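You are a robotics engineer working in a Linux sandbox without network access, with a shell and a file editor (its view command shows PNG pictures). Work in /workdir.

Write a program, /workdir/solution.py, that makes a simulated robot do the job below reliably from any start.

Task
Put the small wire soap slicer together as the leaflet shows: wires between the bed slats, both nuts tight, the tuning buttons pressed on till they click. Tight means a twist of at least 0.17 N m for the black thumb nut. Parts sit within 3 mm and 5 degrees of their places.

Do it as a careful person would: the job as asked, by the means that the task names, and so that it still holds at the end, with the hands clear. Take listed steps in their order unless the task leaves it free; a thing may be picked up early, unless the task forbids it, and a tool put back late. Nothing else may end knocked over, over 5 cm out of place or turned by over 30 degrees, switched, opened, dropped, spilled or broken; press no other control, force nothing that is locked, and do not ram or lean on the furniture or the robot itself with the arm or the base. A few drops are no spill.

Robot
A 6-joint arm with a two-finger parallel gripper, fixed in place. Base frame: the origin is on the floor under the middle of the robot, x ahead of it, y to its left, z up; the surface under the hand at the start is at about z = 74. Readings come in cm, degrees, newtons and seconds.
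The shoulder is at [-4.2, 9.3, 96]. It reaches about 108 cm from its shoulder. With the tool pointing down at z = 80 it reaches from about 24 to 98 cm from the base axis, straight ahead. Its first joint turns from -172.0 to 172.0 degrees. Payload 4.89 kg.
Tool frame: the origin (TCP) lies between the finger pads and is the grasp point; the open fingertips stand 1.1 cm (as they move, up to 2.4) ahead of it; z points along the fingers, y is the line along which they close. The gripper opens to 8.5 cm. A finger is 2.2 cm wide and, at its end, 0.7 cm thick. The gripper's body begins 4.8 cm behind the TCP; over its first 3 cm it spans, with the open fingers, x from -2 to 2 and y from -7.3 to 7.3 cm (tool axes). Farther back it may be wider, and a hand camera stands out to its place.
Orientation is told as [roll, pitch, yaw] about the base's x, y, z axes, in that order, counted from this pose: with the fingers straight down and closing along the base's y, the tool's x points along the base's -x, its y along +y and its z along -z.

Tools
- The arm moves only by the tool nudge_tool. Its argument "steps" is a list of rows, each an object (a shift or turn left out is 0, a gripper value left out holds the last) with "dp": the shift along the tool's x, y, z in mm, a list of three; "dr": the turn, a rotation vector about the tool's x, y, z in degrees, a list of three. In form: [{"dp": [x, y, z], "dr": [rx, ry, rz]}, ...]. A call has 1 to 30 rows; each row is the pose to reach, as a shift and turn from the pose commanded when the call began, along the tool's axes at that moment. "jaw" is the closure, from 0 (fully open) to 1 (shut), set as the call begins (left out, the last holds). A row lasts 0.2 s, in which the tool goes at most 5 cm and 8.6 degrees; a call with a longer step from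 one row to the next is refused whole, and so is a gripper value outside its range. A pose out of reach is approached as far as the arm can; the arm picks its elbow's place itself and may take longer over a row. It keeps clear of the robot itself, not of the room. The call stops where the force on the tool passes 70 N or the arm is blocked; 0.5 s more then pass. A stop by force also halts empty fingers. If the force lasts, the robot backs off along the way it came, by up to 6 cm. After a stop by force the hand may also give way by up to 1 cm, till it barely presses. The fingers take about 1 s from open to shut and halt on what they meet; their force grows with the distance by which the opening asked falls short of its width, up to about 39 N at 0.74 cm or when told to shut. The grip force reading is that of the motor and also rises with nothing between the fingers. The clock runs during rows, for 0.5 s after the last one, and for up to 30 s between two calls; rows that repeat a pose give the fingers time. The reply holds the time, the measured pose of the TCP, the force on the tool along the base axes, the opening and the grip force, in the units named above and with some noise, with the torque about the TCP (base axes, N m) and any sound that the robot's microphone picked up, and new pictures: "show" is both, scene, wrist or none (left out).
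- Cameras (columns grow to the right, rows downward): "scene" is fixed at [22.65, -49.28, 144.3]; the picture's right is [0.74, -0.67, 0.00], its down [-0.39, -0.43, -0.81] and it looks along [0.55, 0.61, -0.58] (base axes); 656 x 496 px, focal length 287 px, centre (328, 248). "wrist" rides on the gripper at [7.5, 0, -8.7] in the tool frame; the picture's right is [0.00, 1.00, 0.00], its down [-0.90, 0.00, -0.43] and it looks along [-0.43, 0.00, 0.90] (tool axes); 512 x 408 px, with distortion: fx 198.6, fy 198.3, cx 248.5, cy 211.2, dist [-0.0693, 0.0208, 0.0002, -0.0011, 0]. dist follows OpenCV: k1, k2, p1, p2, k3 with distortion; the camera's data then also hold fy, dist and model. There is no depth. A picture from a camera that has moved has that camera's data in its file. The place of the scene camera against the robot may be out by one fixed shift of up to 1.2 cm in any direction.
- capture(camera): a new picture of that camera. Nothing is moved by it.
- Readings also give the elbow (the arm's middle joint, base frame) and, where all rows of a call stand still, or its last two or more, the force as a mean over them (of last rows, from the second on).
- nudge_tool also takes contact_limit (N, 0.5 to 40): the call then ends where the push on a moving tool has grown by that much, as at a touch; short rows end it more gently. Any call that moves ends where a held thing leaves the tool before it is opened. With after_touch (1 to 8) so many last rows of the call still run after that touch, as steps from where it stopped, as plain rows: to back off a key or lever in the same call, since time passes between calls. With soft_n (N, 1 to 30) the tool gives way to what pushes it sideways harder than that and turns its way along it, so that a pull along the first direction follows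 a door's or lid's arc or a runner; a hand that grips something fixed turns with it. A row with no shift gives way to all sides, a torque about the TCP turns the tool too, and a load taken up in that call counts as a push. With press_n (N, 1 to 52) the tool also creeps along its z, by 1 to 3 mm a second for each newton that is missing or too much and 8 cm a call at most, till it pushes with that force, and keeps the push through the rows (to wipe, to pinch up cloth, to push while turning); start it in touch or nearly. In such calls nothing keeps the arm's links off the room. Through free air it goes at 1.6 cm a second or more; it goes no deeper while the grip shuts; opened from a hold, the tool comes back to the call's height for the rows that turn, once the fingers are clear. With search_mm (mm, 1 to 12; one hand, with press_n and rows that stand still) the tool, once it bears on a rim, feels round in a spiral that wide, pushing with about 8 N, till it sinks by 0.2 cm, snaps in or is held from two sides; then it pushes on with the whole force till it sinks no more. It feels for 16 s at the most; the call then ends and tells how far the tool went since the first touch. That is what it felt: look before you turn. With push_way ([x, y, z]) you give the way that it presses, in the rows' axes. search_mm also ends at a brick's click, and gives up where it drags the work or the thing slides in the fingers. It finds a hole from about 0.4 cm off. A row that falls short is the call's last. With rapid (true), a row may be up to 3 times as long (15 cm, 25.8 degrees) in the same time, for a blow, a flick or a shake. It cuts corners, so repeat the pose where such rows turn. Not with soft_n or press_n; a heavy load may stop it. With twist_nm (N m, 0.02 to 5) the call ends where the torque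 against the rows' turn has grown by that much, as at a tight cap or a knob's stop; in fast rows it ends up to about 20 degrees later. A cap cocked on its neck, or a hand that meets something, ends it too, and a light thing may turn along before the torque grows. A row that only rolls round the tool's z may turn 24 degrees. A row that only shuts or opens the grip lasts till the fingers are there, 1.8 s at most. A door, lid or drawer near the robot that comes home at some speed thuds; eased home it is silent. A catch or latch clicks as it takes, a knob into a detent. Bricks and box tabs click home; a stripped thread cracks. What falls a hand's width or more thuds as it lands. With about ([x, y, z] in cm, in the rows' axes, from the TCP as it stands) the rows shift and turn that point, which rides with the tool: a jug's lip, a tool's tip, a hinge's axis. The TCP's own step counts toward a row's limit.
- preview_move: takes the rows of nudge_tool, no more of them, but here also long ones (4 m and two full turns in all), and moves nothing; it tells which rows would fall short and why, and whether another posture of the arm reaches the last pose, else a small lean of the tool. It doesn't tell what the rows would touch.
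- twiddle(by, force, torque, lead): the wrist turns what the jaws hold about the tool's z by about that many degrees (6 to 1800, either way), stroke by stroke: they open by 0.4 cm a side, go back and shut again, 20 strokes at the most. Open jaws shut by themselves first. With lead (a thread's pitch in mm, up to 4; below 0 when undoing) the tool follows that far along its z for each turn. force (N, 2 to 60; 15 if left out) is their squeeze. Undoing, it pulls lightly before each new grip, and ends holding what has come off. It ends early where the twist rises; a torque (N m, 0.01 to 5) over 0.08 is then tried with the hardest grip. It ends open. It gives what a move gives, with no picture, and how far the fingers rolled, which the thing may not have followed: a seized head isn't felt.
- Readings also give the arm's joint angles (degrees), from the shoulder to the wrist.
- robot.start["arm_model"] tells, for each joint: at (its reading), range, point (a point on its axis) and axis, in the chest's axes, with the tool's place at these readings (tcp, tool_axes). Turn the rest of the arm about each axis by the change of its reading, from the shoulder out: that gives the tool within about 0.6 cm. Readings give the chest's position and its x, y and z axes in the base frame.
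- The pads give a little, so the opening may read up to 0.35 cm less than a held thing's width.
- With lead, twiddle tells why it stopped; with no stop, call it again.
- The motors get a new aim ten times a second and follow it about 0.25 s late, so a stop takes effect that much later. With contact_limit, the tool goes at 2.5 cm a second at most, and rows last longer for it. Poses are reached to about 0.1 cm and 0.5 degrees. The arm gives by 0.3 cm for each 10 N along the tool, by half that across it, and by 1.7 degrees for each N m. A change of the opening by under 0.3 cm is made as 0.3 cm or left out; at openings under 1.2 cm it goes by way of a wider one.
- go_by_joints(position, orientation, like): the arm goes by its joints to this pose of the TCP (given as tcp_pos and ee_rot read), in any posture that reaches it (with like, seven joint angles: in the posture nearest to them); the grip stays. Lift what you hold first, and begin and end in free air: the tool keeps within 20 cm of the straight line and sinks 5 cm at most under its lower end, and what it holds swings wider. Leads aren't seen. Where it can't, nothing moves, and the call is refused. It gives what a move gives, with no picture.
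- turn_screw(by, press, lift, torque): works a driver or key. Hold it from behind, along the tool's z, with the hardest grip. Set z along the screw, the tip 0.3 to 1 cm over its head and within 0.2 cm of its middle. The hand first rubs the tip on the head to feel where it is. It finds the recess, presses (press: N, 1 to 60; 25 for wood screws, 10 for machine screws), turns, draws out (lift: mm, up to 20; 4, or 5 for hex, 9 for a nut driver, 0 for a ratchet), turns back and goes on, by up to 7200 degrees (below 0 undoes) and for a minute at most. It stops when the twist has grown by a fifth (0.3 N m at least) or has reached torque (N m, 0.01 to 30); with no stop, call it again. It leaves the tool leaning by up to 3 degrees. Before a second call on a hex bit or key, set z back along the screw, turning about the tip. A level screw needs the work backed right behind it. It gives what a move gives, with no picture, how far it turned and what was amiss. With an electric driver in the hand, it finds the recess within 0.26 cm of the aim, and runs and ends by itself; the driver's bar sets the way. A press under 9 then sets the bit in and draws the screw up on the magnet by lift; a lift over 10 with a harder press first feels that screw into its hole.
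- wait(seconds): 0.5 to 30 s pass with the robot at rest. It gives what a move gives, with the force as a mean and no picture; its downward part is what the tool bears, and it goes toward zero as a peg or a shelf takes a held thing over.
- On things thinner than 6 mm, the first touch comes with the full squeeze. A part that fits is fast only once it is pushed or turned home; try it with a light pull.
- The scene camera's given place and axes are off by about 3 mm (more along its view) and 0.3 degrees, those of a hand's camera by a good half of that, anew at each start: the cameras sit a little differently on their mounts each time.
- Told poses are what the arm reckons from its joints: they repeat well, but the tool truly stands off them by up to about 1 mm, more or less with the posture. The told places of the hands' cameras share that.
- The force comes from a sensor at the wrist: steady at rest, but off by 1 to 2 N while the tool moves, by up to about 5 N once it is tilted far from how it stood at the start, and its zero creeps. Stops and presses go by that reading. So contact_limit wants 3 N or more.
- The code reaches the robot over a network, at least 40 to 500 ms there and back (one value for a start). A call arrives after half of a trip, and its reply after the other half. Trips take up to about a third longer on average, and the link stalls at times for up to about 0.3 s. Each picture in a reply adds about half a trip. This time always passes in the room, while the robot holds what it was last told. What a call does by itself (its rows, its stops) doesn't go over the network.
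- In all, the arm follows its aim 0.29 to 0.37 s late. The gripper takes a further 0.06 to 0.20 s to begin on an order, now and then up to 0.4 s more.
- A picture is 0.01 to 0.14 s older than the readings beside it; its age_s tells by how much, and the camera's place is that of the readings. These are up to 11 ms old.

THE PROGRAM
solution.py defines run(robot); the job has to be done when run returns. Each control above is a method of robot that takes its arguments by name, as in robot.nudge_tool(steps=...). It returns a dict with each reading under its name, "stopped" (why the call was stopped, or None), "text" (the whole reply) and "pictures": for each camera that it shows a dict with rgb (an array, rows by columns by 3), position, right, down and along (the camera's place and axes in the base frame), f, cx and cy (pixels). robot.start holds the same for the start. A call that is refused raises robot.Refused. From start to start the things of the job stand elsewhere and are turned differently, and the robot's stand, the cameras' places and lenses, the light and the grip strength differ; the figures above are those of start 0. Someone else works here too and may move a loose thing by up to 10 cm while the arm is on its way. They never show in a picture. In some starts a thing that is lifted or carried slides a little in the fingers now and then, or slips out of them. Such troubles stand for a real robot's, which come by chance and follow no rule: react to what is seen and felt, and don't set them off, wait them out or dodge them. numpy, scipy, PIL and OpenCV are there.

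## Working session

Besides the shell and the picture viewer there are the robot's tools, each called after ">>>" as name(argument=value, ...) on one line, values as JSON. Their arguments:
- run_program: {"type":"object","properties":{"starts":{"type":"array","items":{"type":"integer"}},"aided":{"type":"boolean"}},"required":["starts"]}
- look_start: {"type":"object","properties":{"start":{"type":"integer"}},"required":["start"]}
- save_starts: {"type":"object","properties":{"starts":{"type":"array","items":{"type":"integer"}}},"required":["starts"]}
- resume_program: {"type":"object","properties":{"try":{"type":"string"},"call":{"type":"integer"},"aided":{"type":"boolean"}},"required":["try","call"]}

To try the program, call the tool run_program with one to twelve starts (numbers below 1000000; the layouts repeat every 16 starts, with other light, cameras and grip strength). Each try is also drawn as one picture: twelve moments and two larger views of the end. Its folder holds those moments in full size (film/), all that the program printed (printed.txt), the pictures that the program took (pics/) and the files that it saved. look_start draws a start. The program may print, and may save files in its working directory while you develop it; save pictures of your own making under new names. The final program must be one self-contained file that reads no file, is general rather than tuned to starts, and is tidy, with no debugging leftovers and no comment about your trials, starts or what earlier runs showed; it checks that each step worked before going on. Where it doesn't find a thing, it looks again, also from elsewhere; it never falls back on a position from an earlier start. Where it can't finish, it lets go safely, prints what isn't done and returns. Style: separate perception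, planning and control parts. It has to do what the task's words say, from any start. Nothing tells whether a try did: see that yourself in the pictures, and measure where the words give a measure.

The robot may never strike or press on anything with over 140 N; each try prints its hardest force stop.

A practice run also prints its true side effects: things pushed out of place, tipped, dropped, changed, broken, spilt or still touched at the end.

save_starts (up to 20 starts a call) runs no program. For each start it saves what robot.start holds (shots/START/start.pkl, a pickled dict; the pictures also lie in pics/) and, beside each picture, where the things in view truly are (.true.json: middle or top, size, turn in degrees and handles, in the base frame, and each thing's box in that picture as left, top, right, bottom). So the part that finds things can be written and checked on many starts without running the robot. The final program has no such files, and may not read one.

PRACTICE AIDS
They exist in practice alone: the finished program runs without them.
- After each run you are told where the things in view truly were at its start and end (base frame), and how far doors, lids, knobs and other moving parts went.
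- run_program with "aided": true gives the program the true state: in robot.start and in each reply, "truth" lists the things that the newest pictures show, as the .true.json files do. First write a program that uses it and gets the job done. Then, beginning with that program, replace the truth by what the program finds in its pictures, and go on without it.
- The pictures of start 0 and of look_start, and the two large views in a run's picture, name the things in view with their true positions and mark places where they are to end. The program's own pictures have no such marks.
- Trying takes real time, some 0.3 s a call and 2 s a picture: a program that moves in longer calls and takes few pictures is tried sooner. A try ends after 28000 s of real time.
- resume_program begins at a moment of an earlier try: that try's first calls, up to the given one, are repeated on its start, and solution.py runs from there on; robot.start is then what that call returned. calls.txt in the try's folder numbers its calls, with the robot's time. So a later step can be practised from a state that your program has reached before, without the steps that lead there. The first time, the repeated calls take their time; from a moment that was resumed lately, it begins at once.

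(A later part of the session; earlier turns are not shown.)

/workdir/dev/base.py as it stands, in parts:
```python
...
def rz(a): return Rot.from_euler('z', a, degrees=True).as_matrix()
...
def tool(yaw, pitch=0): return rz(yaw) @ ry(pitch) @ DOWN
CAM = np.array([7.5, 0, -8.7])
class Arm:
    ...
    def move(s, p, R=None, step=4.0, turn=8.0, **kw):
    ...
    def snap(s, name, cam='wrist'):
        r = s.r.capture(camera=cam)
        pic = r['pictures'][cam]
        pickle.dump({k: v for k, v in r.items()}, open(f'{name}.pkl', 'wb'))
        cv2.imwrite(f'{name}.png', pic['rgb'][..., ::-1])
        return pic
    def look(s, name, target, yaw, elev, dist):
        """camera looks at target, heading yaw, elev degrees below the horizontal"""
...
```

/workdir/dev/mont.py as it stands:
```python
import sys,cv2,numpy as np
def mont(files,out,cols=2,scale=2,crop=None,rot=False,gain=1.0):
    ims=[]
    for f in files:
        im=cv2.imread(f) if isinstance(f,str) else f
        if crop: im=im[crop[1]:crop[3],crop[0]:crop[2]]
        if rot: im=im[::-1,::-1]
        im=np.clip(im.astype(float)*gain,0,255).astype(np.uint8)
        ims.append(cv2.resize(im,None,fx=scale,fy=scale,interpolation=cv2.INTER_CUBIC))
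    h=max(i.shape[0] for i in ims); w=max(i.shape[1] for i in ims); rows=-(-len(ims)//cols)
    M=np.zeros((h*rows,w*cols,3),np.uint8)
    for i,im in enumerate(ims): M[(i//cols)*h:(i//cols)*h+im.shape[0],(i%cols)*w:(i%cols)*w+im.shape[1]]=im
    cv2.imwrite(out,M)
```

>>> run_program(starts=[11], aided=true)

```text
start 11: the program ran to its end; ended at 111 s after 74 calls; force stops 0; side effects: none; picture: runs/005_start11/film.png
truly, at the start (base frame, cm): slicer frame middle [55.8, 44.1, 76.8], turned -46.0 degrees; four wire arm middle [37.7, 67.7, 81.0], turned -37.0 degrees; bed slat middle [75.2, 37.6, 76.7], turned -45.0 degrees; bed slat middle [78.5, 34.3, 76.7], turned -45.0 degrees; bed slat middle [81.8, 30.9, 76.7], turned -45.0 degrees; bed slat middle [85.2, 27.6, 76.7], turned -45.0 degrees; bed slat middle [88.5, 24.3, 76.7], turned -45.0 degrees; bearing strap middle [89.4, 13.3, 74.4], turned 44.0 degrees; bearing strap middle [60.0, 20.9, 75.0], turned 104.0 degrees; tuning button middle [22.6, 61.2, 75.5], turned -37.0 degrees; tuning button middle [25.7, 59.4, 75.5], turned -161.0 degrees; tuning button middle [31.4, 54.6, 75.5], turned -37.0 degrees; tuning button middle [35.8, 51.3, 75.5], turned -37.0 degrees; black thumb nut middle [64.6, 25.7, 75.5], turned 148.0 degrees; black thumb nut middle [77.5, 14.6, 75.5], turned -45.0 degrees
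truly, at the end (base frame, cm): slicer frame middle [55.8, 44.1, 76.8], turned -46.0 degrees; four wire arm middle [37.7, 67.7, 81.0], turned -37.0 degrees; bed slat middle [78.5, 34.3, 76.7], turned -45.0 degrees; bed slat middle [81.8, 30.9, 76.7], turned -45.0 degrees; bed slat middle [85.2, 27.6, 76.7], turned -45.0 degrees; bed slat middle [88.5, 24.3, 76.7], turned -45.0 degrees; bearing strap middle [89.4, 13.3, 74.4], turned 44.0 degrees; bearing strap middle [60.0, 20.9, 75.0], turned 104.0 degrees; tuning button middle [35.8, 51.3, 75.5], turned -37.0 degrees; black thumb nut middle [64.6, 25.7, 75.5], turned 148.0 degrees; black thumb nut middle [77.5, 14.6, 75.5], turned -45.0 degrees; slicer parts board middle [77.1, 26.2, 74.4], turned -45.0 degrees; wing nut middle [77.0, 38.4, 47.7], turned -45.0 degrees; wing nut middle [81.1, 34.3, 47.7], turned -45.0 degrees; wing nut middle [85.2, 30.2, 47.7], turned -45.0 degrees; wing nut middle [89.3, 26.1, 47.7], turned -45.0 degrees
f_top [54.7 43.  91.2] [54.67, 42.9, 91.26] [0.1, 15.4, 44.0]
f_pinsL [52.5 46.5 82.6] [52.43, 46.48, 82.54] [-0.1, 0.4, 43.9]
f_pinsR [58.  40.7 82.6] [57.97, 40.75, 82.58] [0.0, 0.4, 43.9]
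f_blkR_top [69.4 43.3 82.6] [69.44, 43.33, 82.66] [-0.1, 10.3, 43.8]
f_blkL_top [55.5 57.7 82.6] [55.44, 57.74, 82.54] [-0.1, 10.5, 44.1]
f_blkR_in [67.  42.3 83.3] [66.95, 42.31, 83.24] [-0.4, -19.7, -36.3]
f_blkL_in [54.4 55.3 83.3] [54.43, 55.35, 83.27] [0.0, -19.7, 124.1]
f_pad [56.6 30.9 81.3] [56.64, 30.91, 81.35] [-0.1, -4.4, 43.9]
a_top [36.9 66.7 95.2] [36.95, 66.65, 95.13] [0.1, 15.2, 52.8]
a_front [30.9 58.6 83.8] [30.89, 58.63, 83.74] [-0.1, -24.5, 53.2]
a_side [49.5 55.8 90.3] [49.49, 55.86, 90.3] [-0.3, -19.6, 123.0]
a_tuner [32.9 61.3 82.4] [32.92, 61.27, 82.37] [0.0, -9.6, 53.1]
button [26.  59.8 80.2] [25.88, 59.77, 80.18] [0.0, -14.5, 53.2]
s_top [79.2 35.  82.1] [79.22, 35.07, 82.05] [0.0, 5.5, 45.0]
s_side [73.9 38.2 82.5] [73.83, 38.24, 82.47] [0.2, -14.3, -25.2]
nut [65.4 26.5 80. ] [65.43, 26.57, 80.0] [-0.1, -4.8, 45.2]
strap0 [90.7 14.1 79.7] [90.68, 14.11, 79.68] [0.1, 5.6, 29.8]
strap1 [61.3 21.7 79.7] [61.31, 21.66, 79.69] [0.0, 5.5, 29.8]
```

```bash
cd /workdir; python3 -c "
import sys; sys.path.insert(0,'dev')
from mont import *
d='runs/005_start11/'
mont([d+n+'.png' for n in ['f_top','f_pinsL','f_blkR_top','f_blkR_in']],'pics/a.png',2,2.2,(60,0,440,310),True,1.1)
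mont([d+n+'.png' for n in ['a_top','a_front','a_side','a_tuner']],'pics/b.png',2,2.2,(60,0,440,310),True,1.1)
"
```

```text
(no output)
```

View /workdir/pics/a.png

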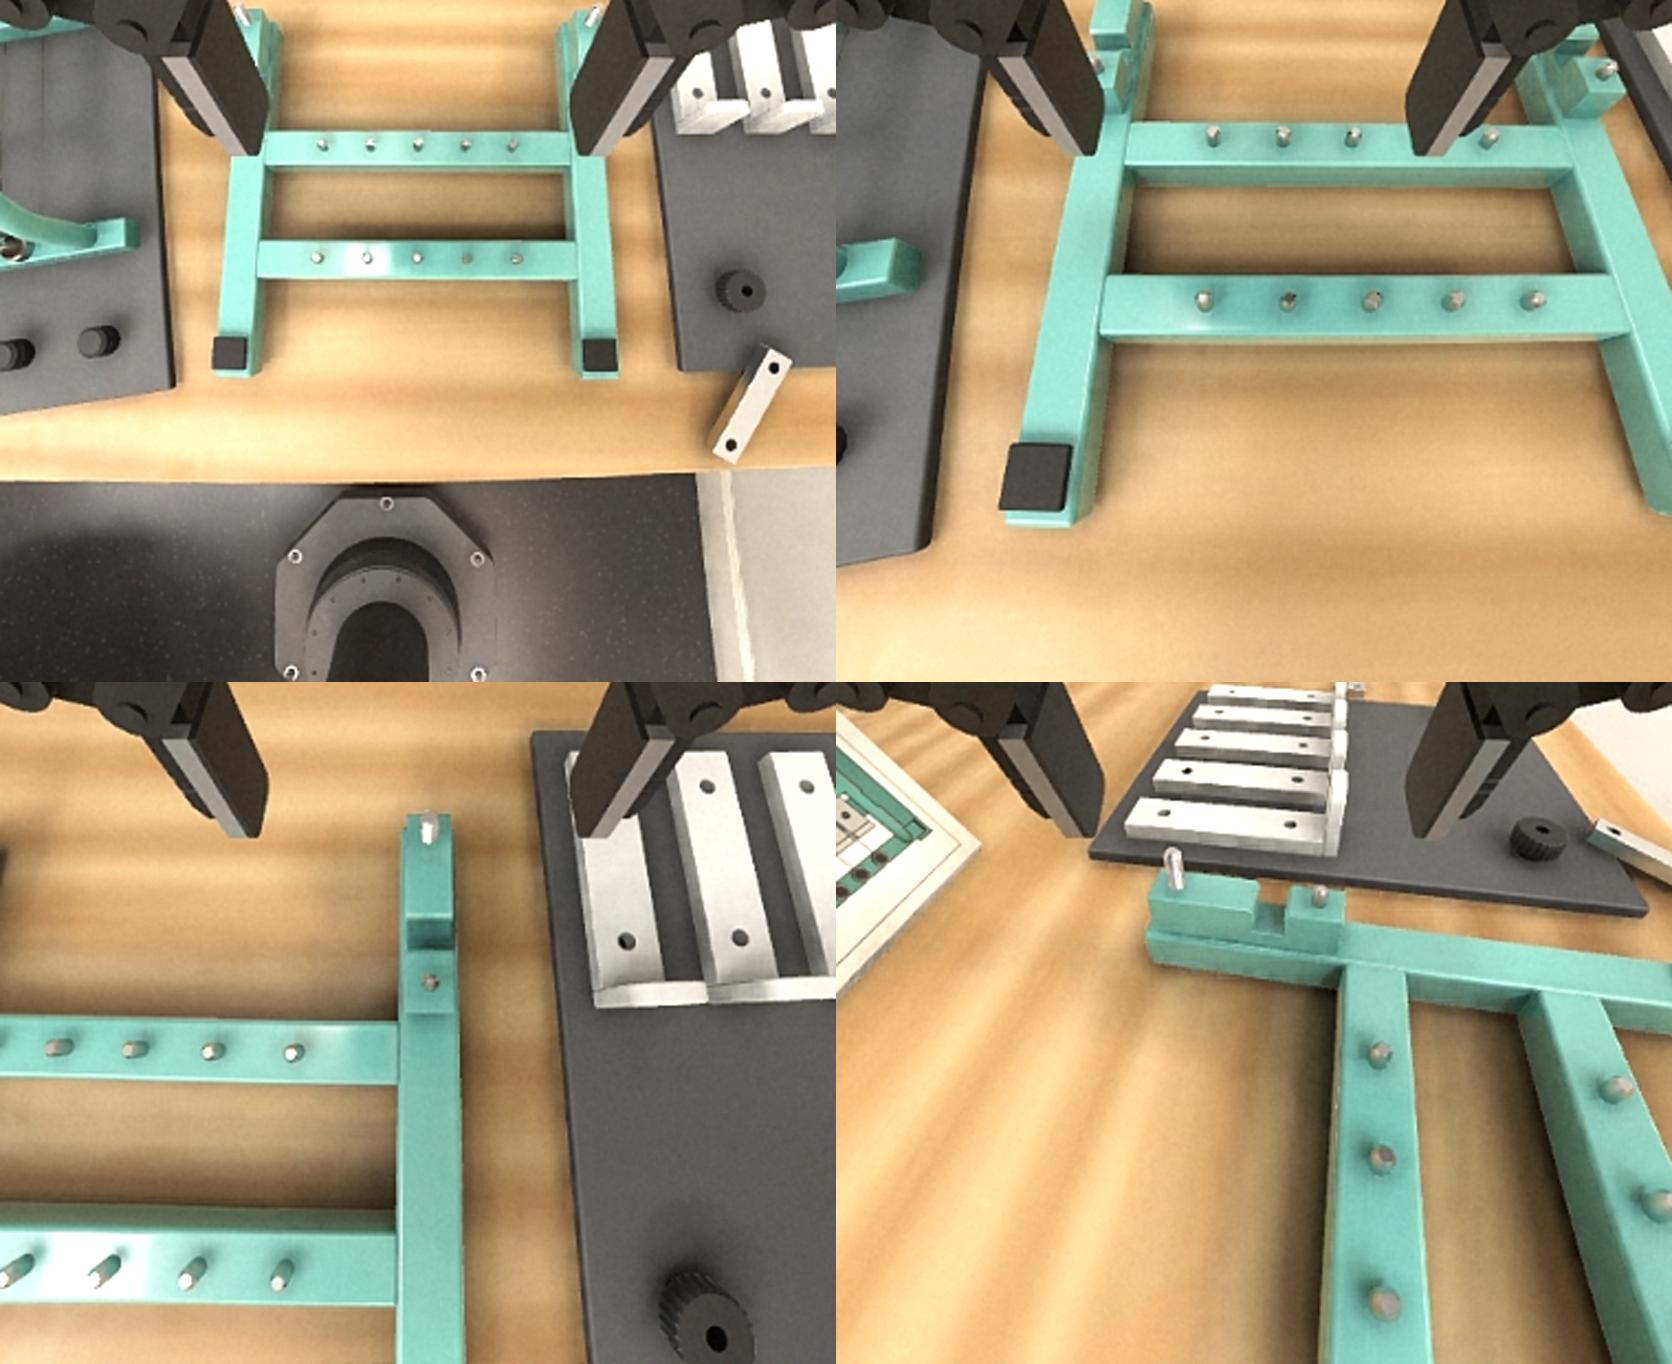

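View /workdir/pics/b.png

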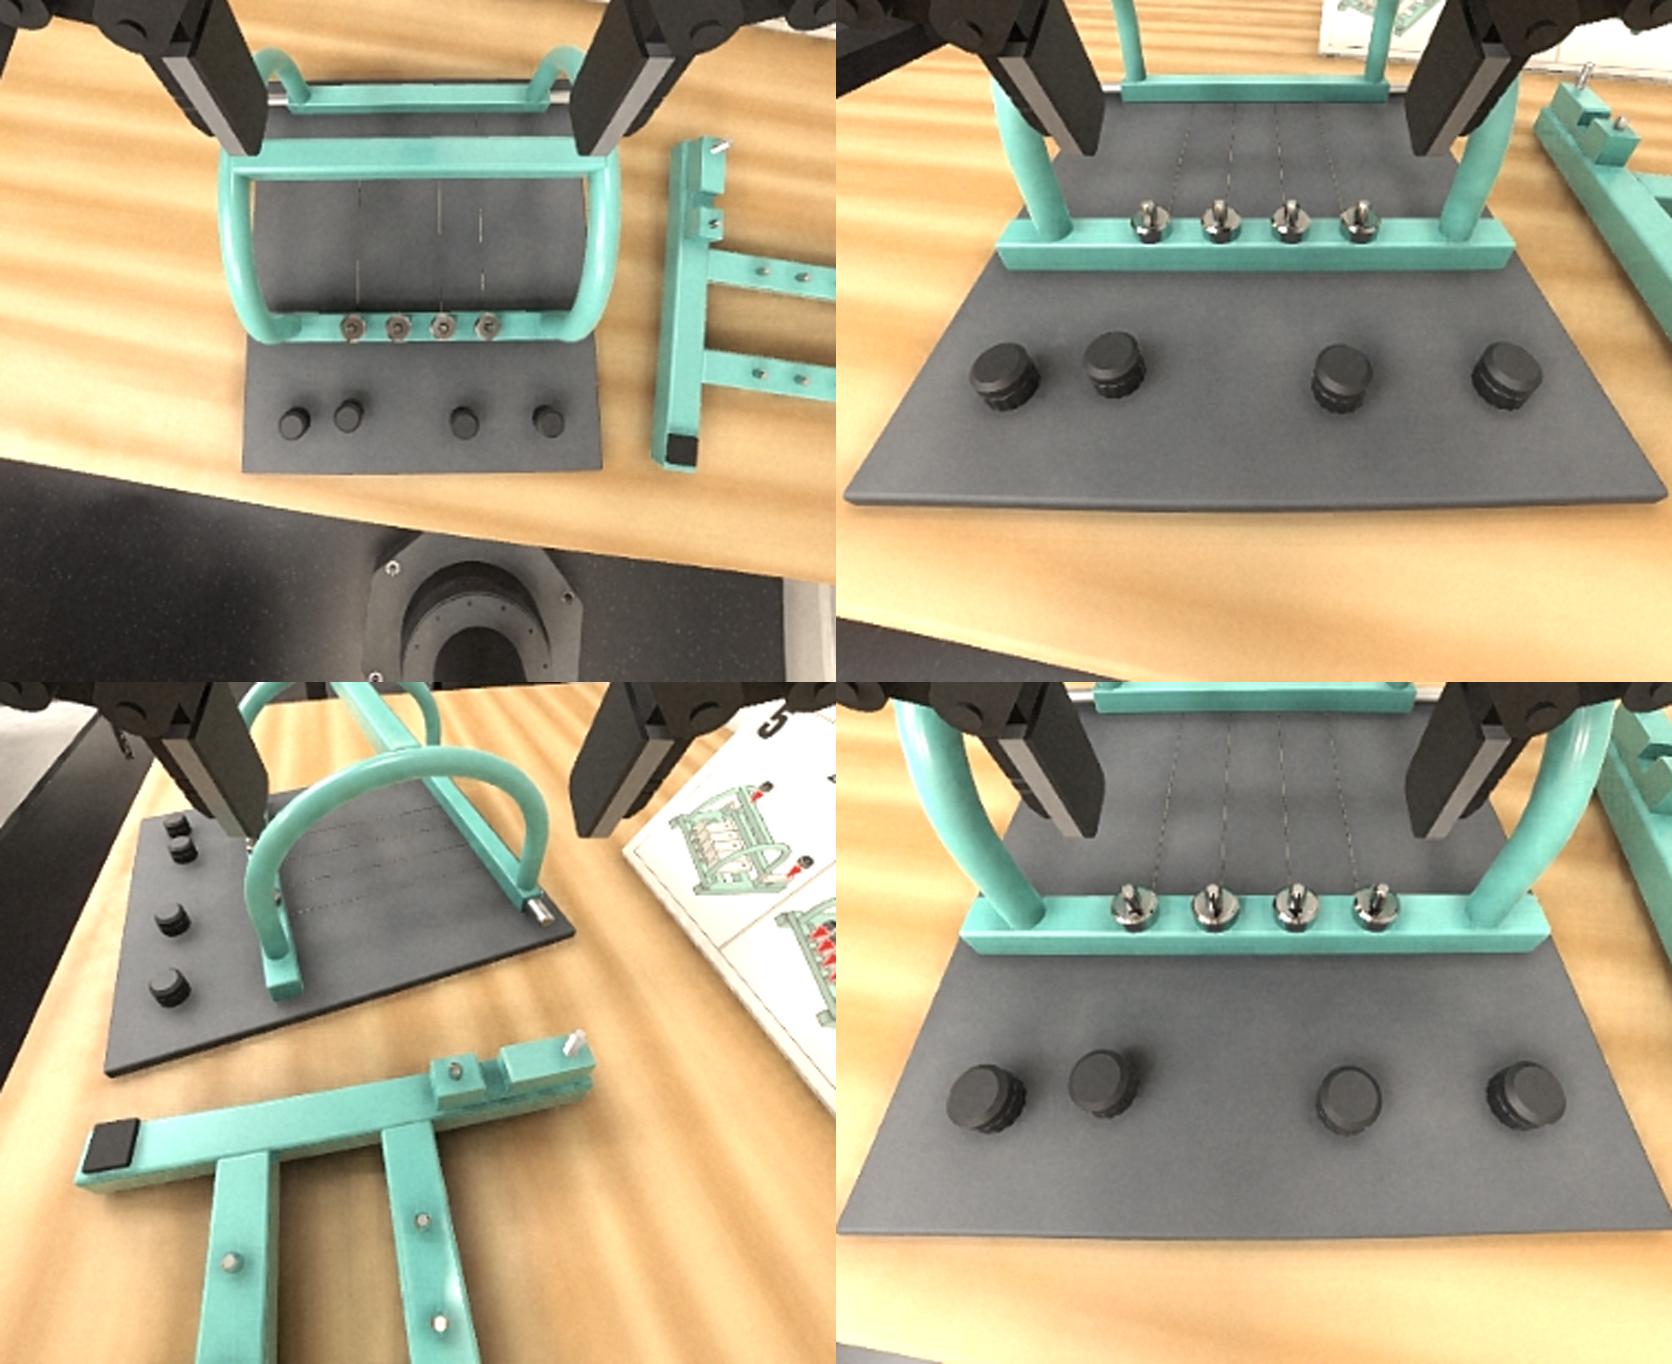

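```bash
cd /workdir; python3 -c "
import sys; sys.path.insert(0,'dev')
from mont import *
d='runs/005_start11/'
mont([d+n+'.png' for n in ['s_top','s_side','strap0','strap1','nut','button']],'pics/a.png',3,3,(150,120,350,290),True,1.0)
"
```

```text
(no output)
```

View /workdir/pics/a.png

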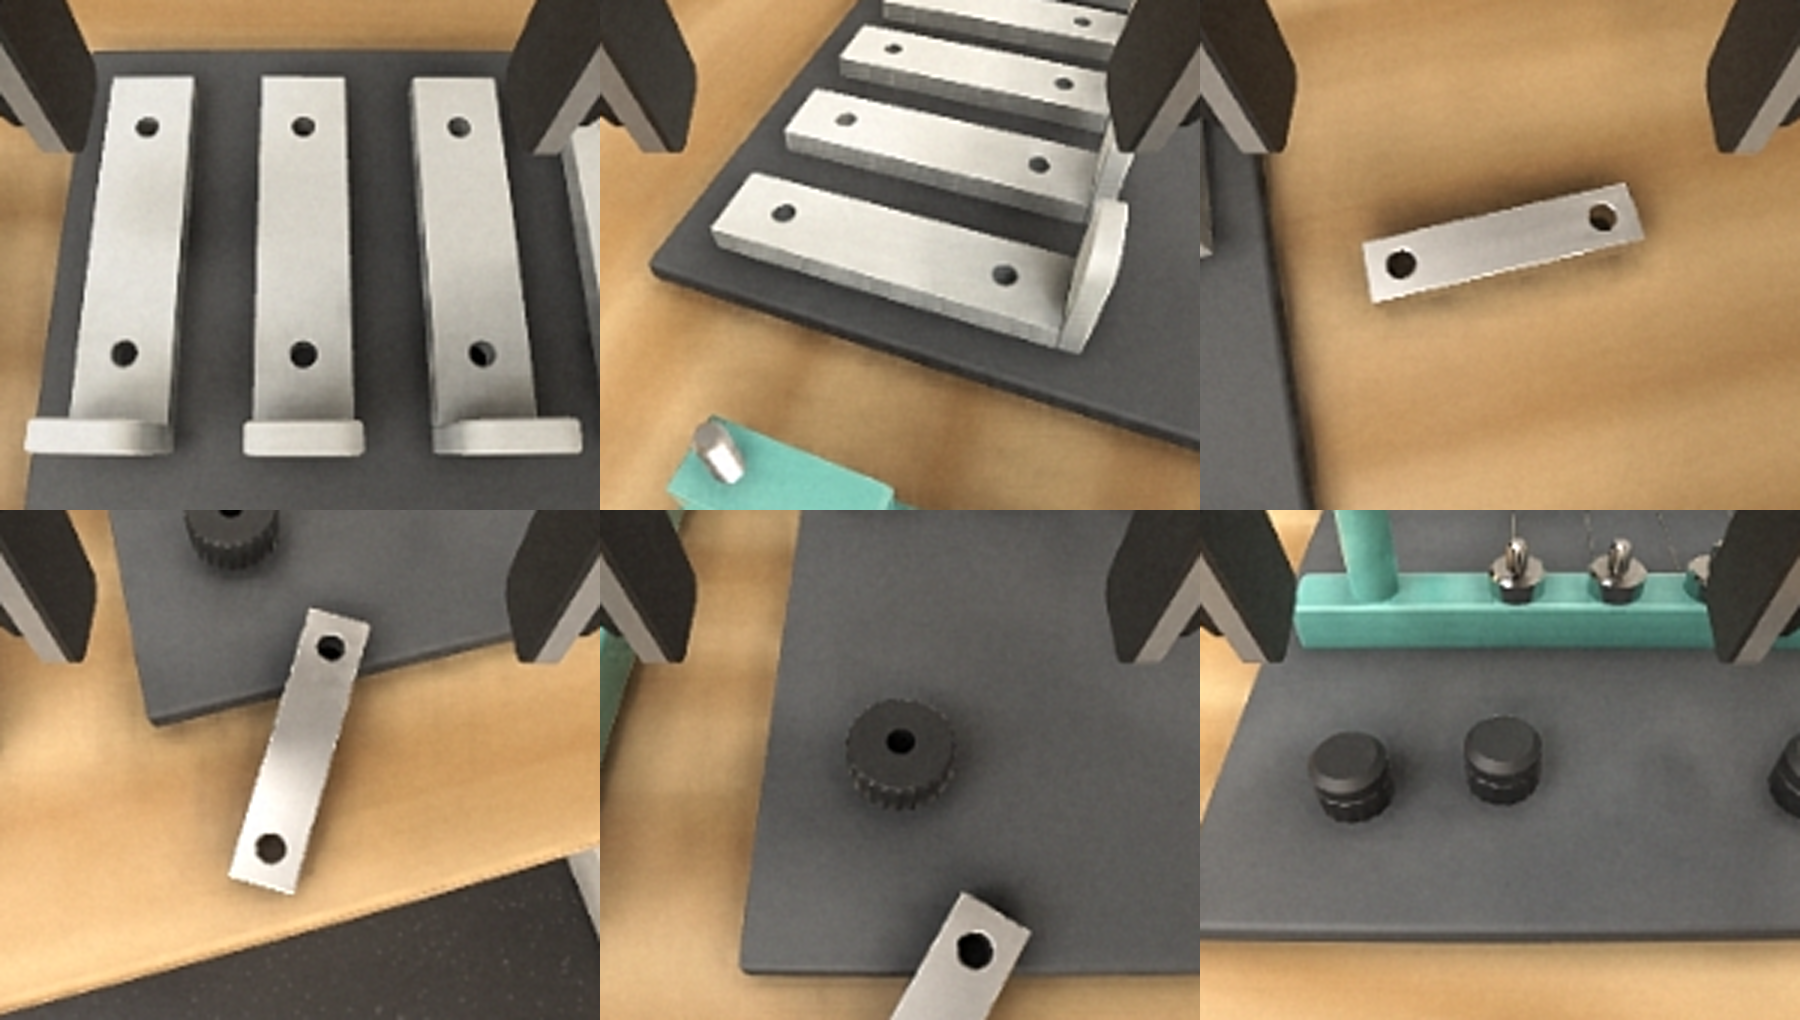

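```bash
cd /workdir; cat > dev/meas.py <<'EOF'
import pickle,numpy as np,cv2,sys
sys.path.insert(0,'/workdir/dev')
from base import *
class Cam:
    def __init__(s,pic):
        s.rgb=pic['rgb']; s.p=np.array(pic['position'],float)
        R=np.array([pic['right'],pic['down'],pic['along']],float).T
        u,_,vt=np.linalg.svd(R); s.R=u@vt
        s.K=np.array([[pic['f'],0,pic['cx']],[0,pic.get('fy',pic['f']),pic['cy']],[0,0,1]]); s.d=np.array(pic.get('dist',np.zeros(5)),float)
    def proj(s,P):
        q=(np.asarray(P,float)-s.p)@s.R; x=q[...,0]/q[...,2]; y=q[...,1]/q[...,2]; r=x*x+y*y
        k1,k2,p1,p2,k3=s.d; g=1+k1*r+k2*r*r
        return np.stack([s.K[0,0]*(x*g+2*p1*x*y+p2*(r+2*x*x))+s.K[0,2], s.K[1,1]*(y*g+p1*(r+2*y*y)+2*p2*x*y)+s.K[1,2]],-1)
def load(f):
    r=pickle.load(open(f,'rb')); return Cam(r['pictures']['wrist']), r
def ortho(c,origin,ex,ey,xr,yr,res=40,grid=True):
    xs=np.arange(xr[0],xr[1],1/res); ys=np.arange(yr[1],yr[0],-1/res)
    X,Y=np.meshgrid(xs,ys); P=np.array(origin)+X[...,None]*ex+Y[...,None]*ey
    uv=c.proj(P).astype(np.float32); im=cv2.remap(c.rgb[...,::-1].copy(),uv[...,0],uv[...,1],cv2.INTER_CUBIC)
    if grid:
        ov=im.copy()
        for x in range(int(np.ceil(xr[0])),int(xr[1])+1):
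            u=int(round((x-xr[0])*res)); cv2.line(ov,(u,0),(u,im.shape[0]),(0,0,255),1)
        for y in range(int(np.ceil(yr[0])),int(yr[1])+1):
            v=int(round((yr[1]-y)*res)); cv2.line(ov,(0,v),(im.shape[1],v),(0,0,255),1)
        im=cv2.addWeighted(im,.7,ov,.3,0)
        for x in range(int(np.ceil(xr[0])),int(xr[1])+1): cv2.putText(im,str(x),(int((x-xr[0])*res)+2,12),0,.4,(255,0,0),1)
        for y in range(int(np.ceil(yr[0])),int(yr[1])+1): cv2.putText(im,str(y),(2,int((yr[1]-y)*res)-2),0,.4,(255,0,0),1)
    return im
EOF
python3 - <<'EOF'
import sys; sys.path.insert(0,'dev')
from meas import *; from mont import mont
d='runs/005_start11/'
o=np.array([55.8,44.1,74.]); R=rz(-46)
L=lambda n: load(d+n+'.pkl')[0]
ims=[ortho(L('f_top'),o+[0,0,2],R[:,0],R[:,1],(-12.5,12.5),(-12,12),36),
     ortho(L('f_blkR_top'),o+[0,0,3.6],R[:,0],R[:,1],(0,13),(0,12),70),
     ortho(L('f_blkR_in'),o+R[:,0]*9.7,R[:,1],np.array([0,0,1.]),(0,12.5),(-1,7),72),
     ortho(L('f_blkL_in'),o-R[:,0]*9.7,R[:,1],np.array([0,0,1.]),(0,12.5),(-1,7),72)]
mont(ims,'pics/a.png',2,1)
EOF
```

```text
(no output)
```

View /workdir/pics/a.png

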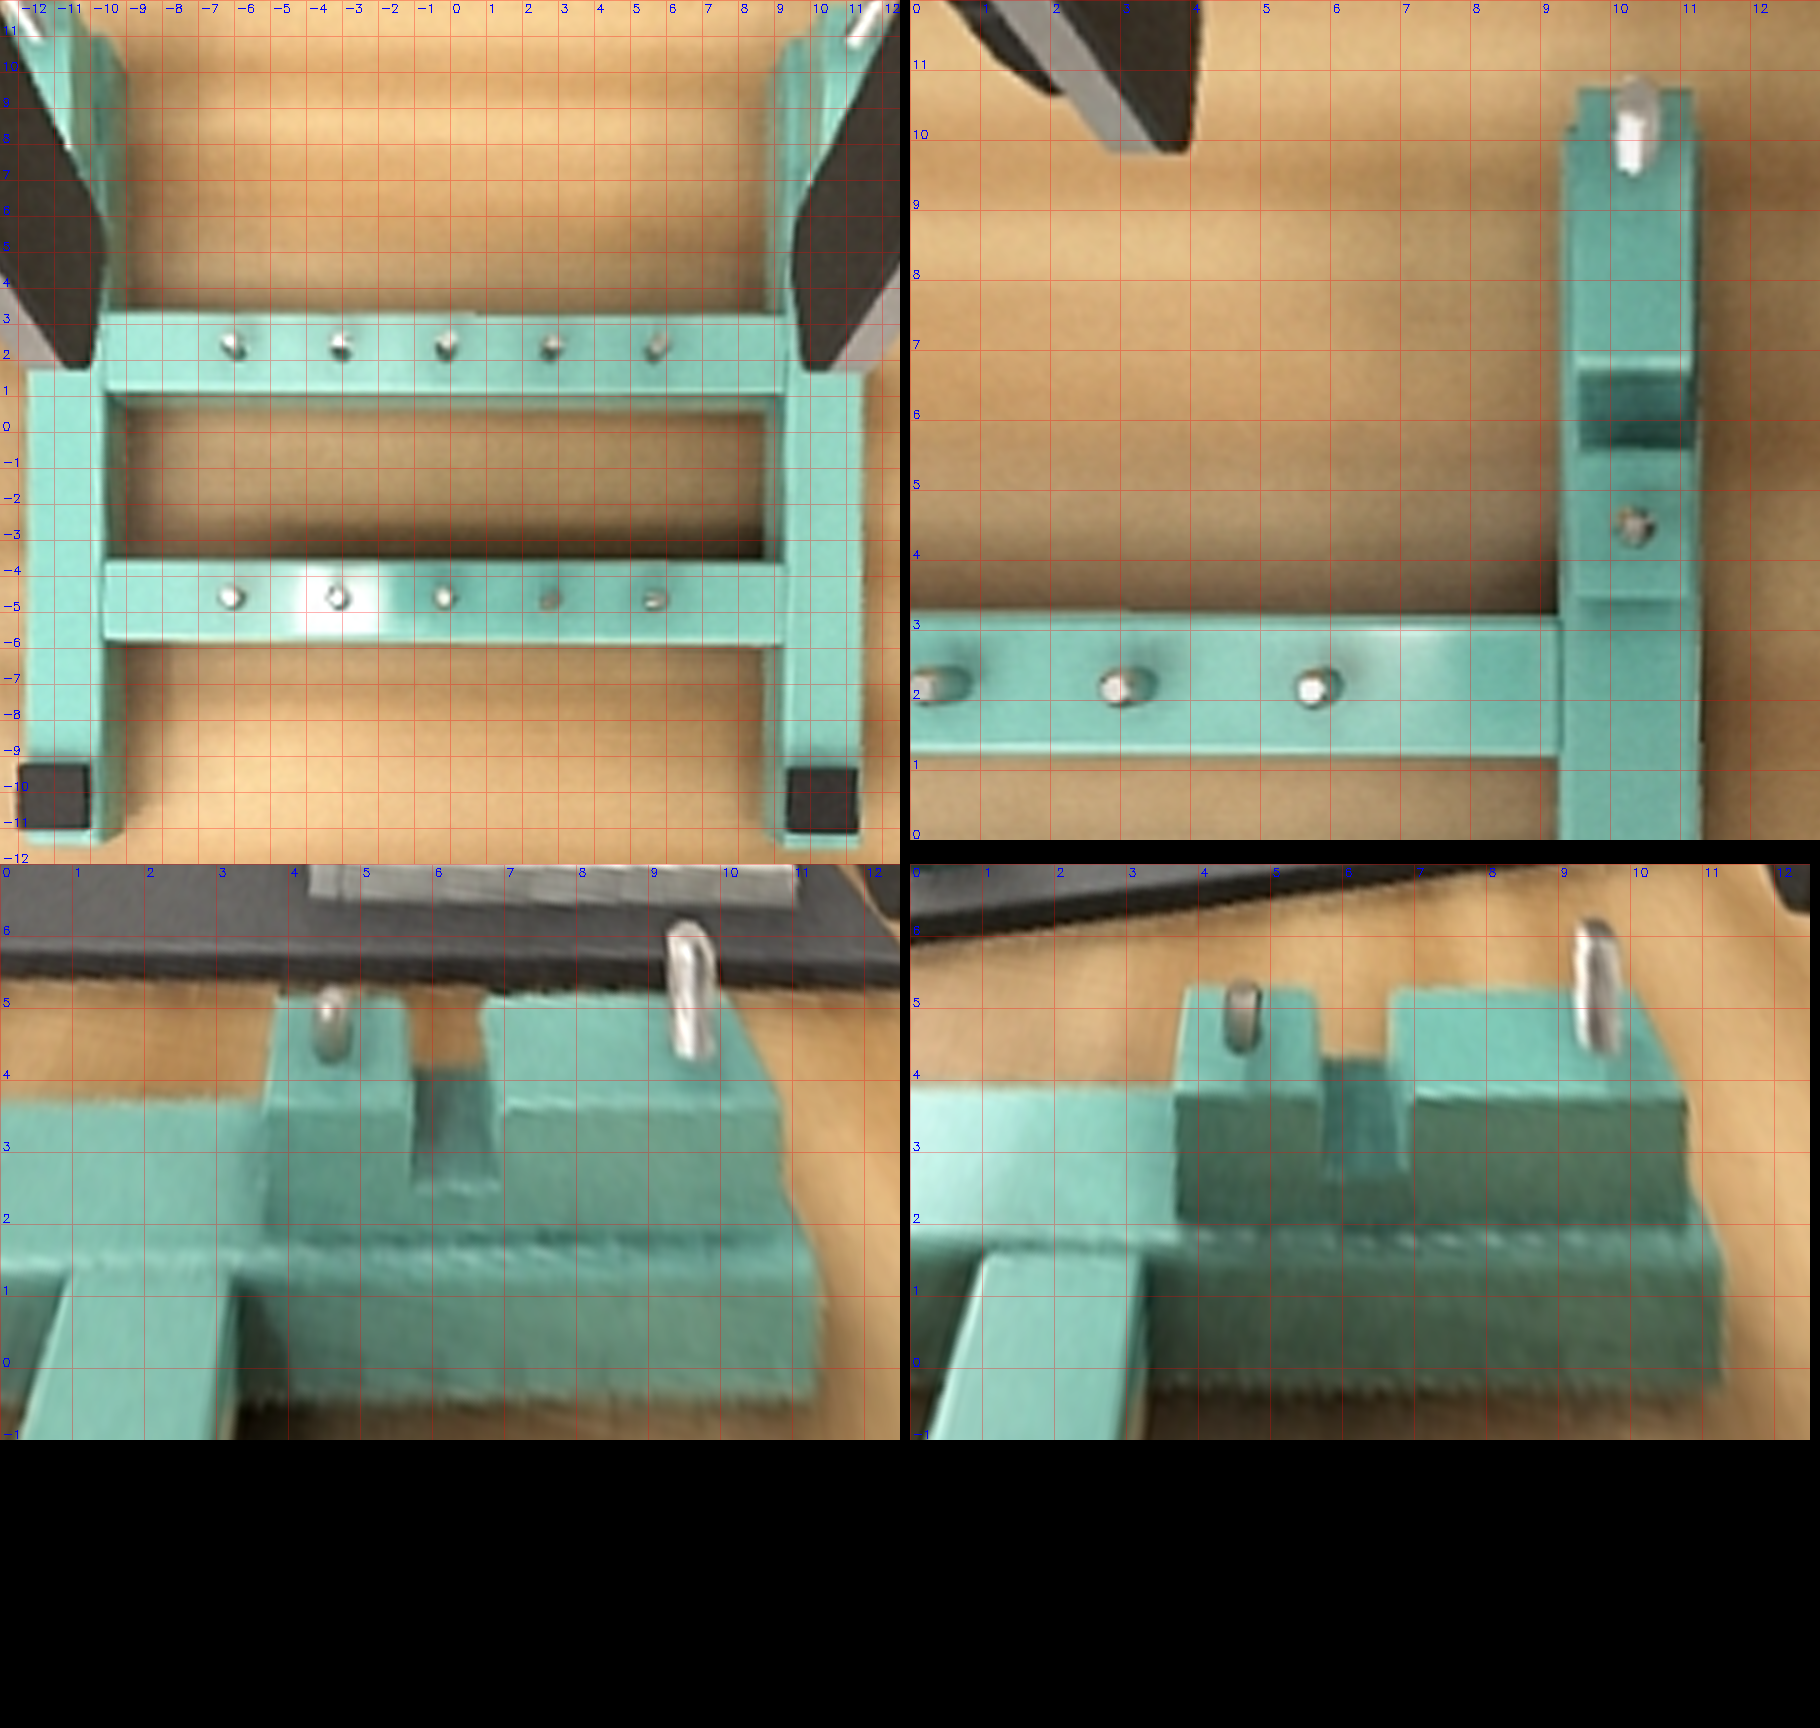

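```bash
cd /workdir; cat dev/base.py > solution.py; cat >> solution.py <<'EOF'
def run(robot):
    a = Arm(robot)
    T = {}
    for t in robot.start['truth']: T.setdefault(t['name'], []).append(t)
    def W(t, p): return np.array([*t['centre'][:2], 74.0]) + rz(t['yaw']) @ np.array(p, float)
    def lk(name, target, yaw, elev, dist):
        R = tool(yaw, elev - 64.6)
        along = R @ np.array([-0.429, 0, 0.903])
        p = np.array(target) - along * dist - R @ CAM
        q = a.p.copy(); q[2] = max(q[2], 94); a.move(q)
        q = p.copy(); q[2] = max(q[2], 94)
        a.move(q, R)
        a.look(name, target, yaw, elev, dist)
    F = T['slicer frame'][0]; A = T['four wire arm'][0]
    a.move([40,40,105], tool(45))
    c = W(F,[0,0,14])
    a.move(c+[0,0,10], tool(45), jaw=1.0)
    for i,y in enumerate((45,110,170,100,-10,-70,-120,-60,10)):
        a.move(c if i<8 else c-[0,0,4], tool(y)); a.snap(f'c{i}')
    a.move(c+[0,0,6], tool(45))
    for i,y in enumerate((45,120,60,-30)):
        a.move(W(A,[0,0,22]), tool(y)); a.snap(f'A{i}')
    y = A['yaw'] + 90
    lk('a_side', W(A, [8,0,6]), y+90, 35, 24)
    lk('a_side2', W(A, [-8,0,6]), y-90, 35, 24)
    lk('a_tun', W(A, [0,-8,4]), y, 30, 17)
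    lk('a_stub', W(A, [10,8,1.5]), y+70, 50, 19)
    s = T['bed slat'][1]; y = s['yaw'] + 90
    a.move(W(s,[0,0,25]), tool(y))
    for i,dy in enumerate((0,80,0,-80)):
        a.move(W(s,[0,0,11 if i!=2 else 16]), tool(y+dy+5)); a.snap(f's{i}')
    a.move(a.p+[0,0,15], tool(45))
    a.move([70,25,112], tool(45,-60))
    for i,j in enumerate((0,.25,.5,.7,.8,.9,1)):
        a.last = robot.nudge_tool(steps=[{}]*6, jaw=j); print(j, a.last['width'], a.last['grasp_force']); a.snap(f'j{i}')
    a.move([50,5,105], tool(0), jaw=0.7); a.snap('g0','scene')
    a.move([45,-10,115], tool(-40)); a.snap('g1','scene')
    a.move([45,-10,115], tool(50)); a.snap('g2','scene')
EOF
```

```text
(no output)
```

```bash
cd /workdir; python3 - <<'EOF'
s=open('solution.py').read()
i=s.index("    a.move([50,5,105]")
s=s[:i]+"""    a.move([32,48,103], tool(0), jaw=0.7); a.snap('g0','scene')
    a.move([32,48,103], tool(90)); a.snap('g1','scene')
"""
open('solution.py','w').write(s)
EOF
```

```text
(no output)
```

>>> run_program(starts=[21], aided=true)

```text
start 21: the program ran to its end; ended at 120 s after 74 calls; force stops 0; side effects: none; picture: runs/006_start21/film.png
truly, at the start (base frame, cm): slicer frame middle [55.4, 52.5, 76.8], turned -38.0 degrees; four wire arm middle [33.0, 74.7, 81.0], turned -34.0 degrees; bed slat middle [69.6, 39.8, 76.7], turned 126.0 degrees; bed slat middle [74.7, 36.4, 76.7], turned -45.0 degrees; bed slat middle [78.0, 33.0, 76.7], turned -45.0 degrees; bed slat middle [81.4, 29.7, 76.7], turned -45.0 degrees; bed slat middle [84.7, 26.3, 76.7], turned -45.0 degrees; bearing strap middle [95.0, 25.5, 74.4], turned 99.0 degrees; bearing strap middle [50.9, 30.2, 74.4], turned 122.0 degrees; tuning button middle [18.2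, 67.5, 75.5], turned -34.0 degrees; tuning button middle [22.7, 64.4, 75.5], turned -34.0 degrees; tuning button middle [27.3, 61.3, 75.5], turned -34.0 degrees; tuning button middle [32.9, 56.4, 75.5], turned -126.0 degrees; black thumb nut middle [61.7, 28.8, 75.5], turned -45.0 degrees; black thumb nut middle [75.6, 16.0, 75.5], turned 0.0 degrees
truly, at the end (base frame, cm): slicer frame middle [55.4, 52.5, 76.8], turned -38.0 degrees; four wire arm middle [33.0, 74.7, 81.0], turned -34.0 degrees; bed slat middle [69.6, 39.8, 76.7], turned 126.0 degrees; bed slat middle [74.7, 36.4, 76.7], turned -45.0 degrees; bed slat middle [78.0, 33.0, 76.7], turned -45.0 degrees; bed slat middle [81.4, 29.7, 76.7], turned -45.0 degrees; bed slat middle [84.7, 26.3, 76.7], turned -45.0 degrees; bearing strap middle [95.0, 25.5, 74.4], turned 99.0 degrees; bearing strap middle [50.9, 30.2, 74.4], turned 122.0 degrees; tuning button middle [18.2, 67.5, 75.5], turned -34.0 degrees; tuning button middle [22.7, 64.4, 75.5], turned -34.0 degrees; tuning button middle [27.3, 61.3, 75.5], turned -34.0 degrees; tuning button middle [32.9, 56.4, 75.5], turned -126.0 degrees; black thumb nut middle [61.7, 28.8, 75.5], turned -45.0 degrees; black thumb nut middle [75.6, 16.0, 75.5], turned 0.0 degrees; slicer arm board middle [30.9, 71.5, 74.4], turned -34.0 degrees
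a_side [47.  65.3 89.9] [46.93, 65.32, 89.86] [0.0, -29.9, 145.8]
a_side2 [19.  84.1 89.9] [19.11, 83.94, 89.85] [0.2, -29.7, -33.7]
a_tun [26.5 65.1 83.6] [26.48, 65.07, 83.52] [0.0, -34.6, 56.1]
a_stub [47.4 73.5 83.5] [47.45, 73.51, 83.62] [-0.3, -14.5, 126.2]
0 8.51 0.0
0.25 6.44 0.0
0.5 4.25 0.1
0.7 2.52 0.1
0.8 1.73 0.1
0.9 0.88 0.1
1 0.0 26.6
```

```bash
cd /workdir; python3 - <<'EOF'
import sys; sys.path.insert(0,'dev')
from meas import *; from mont import mont
d='runs/006_start21/'
def side(n,ex):
    r=pickle.load(open(d+n+'.pkl','rb')); c=Cam(r['pictures']['scene']); return c
c0=side('g0',0); c1=side('g1',0)
o=np.array([32,48,103.]); Y=np.array([0,1.,0]); Z=np.array([0,0,1.])
ims=[ortho(c0,o,-Y,Z,(-11,11),(-4,22),24), ortho(c1,o,-Y,Z,(-8,14),(-4,22),24)]
ims=[np.clip(255*(i/255.)**.6,0,255).astype(np.uint8) for i in ims]
ims+= [cv2.imread(d+n+'.png') for n in ('j0','j2','j3','j5')]
mont(ims,'pics/a.png',3,1)
EOF
```

```text
(no output)
```

View /workdir/pics/a.png

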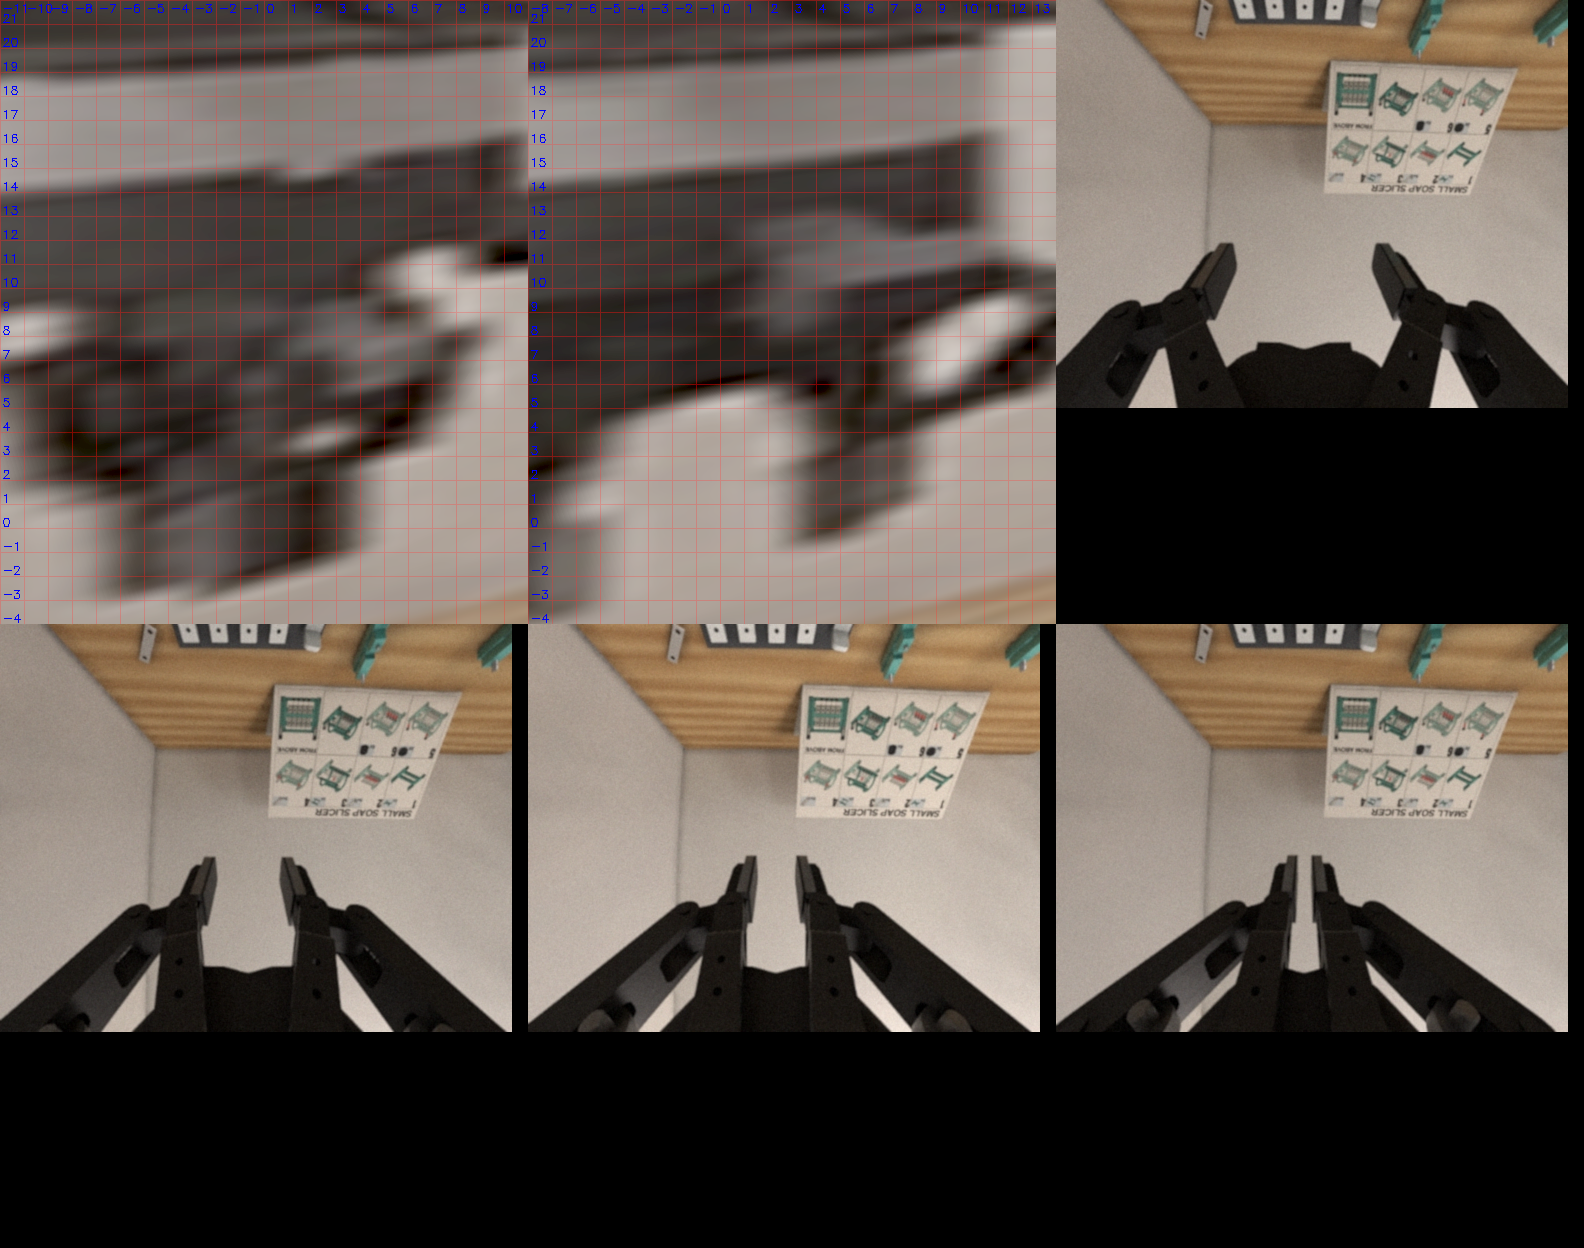

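```bash
cd /workdir; python3 - <<'EOF'
import sys; sys.path.insert(0,'dev')
from meas import *; from mont import mont
d='runs/006_start21/'
ims=[cv2.imread(d+n+'.png') for n in ('g0','g1')]
ims=[np.clip(255*(i/255.)**.6,0,255).astype(np.uint8) for i in ims]
for n,im in zip(('g0','g1'),ims):
    r=pickle.load(open(d+n+'.pkl','rb')); c=Cam(r['pictures']['scene']); print(c.p, c.K, c.proj([32,48,103.]))
mont(ims,'pics/a.png',2,1.2)
EOF
tail -12 runs/006_start21/calls.txt
```

```text
[  5.39 -48.91 128.72] [[259.4   0.  328. ]
 [  0.  259.4 248. ]
 [  0.    0.    1. ]] [308.4796039  250.80822567]
[  5.39 -48.91 128.72] [[259.4   0.  328. ]
 [  0.  259.4 248. ]
 [  0.    0.    1. ]] [308.4796039  250.80822567]
63 105.7 s nudge_tool
64 105.8 s capture
65 108.0 s nudge_tool
66 108.1 s capture
67 110.6 s nudge_tool
68 110.7 s capture
69 113.1 s nudge_tool
70 113.2 s capture
71 116.7 s nudge_tool
72 116.8 s capture
73 120.2 s nudge_tool
74 120.3 s capture
```

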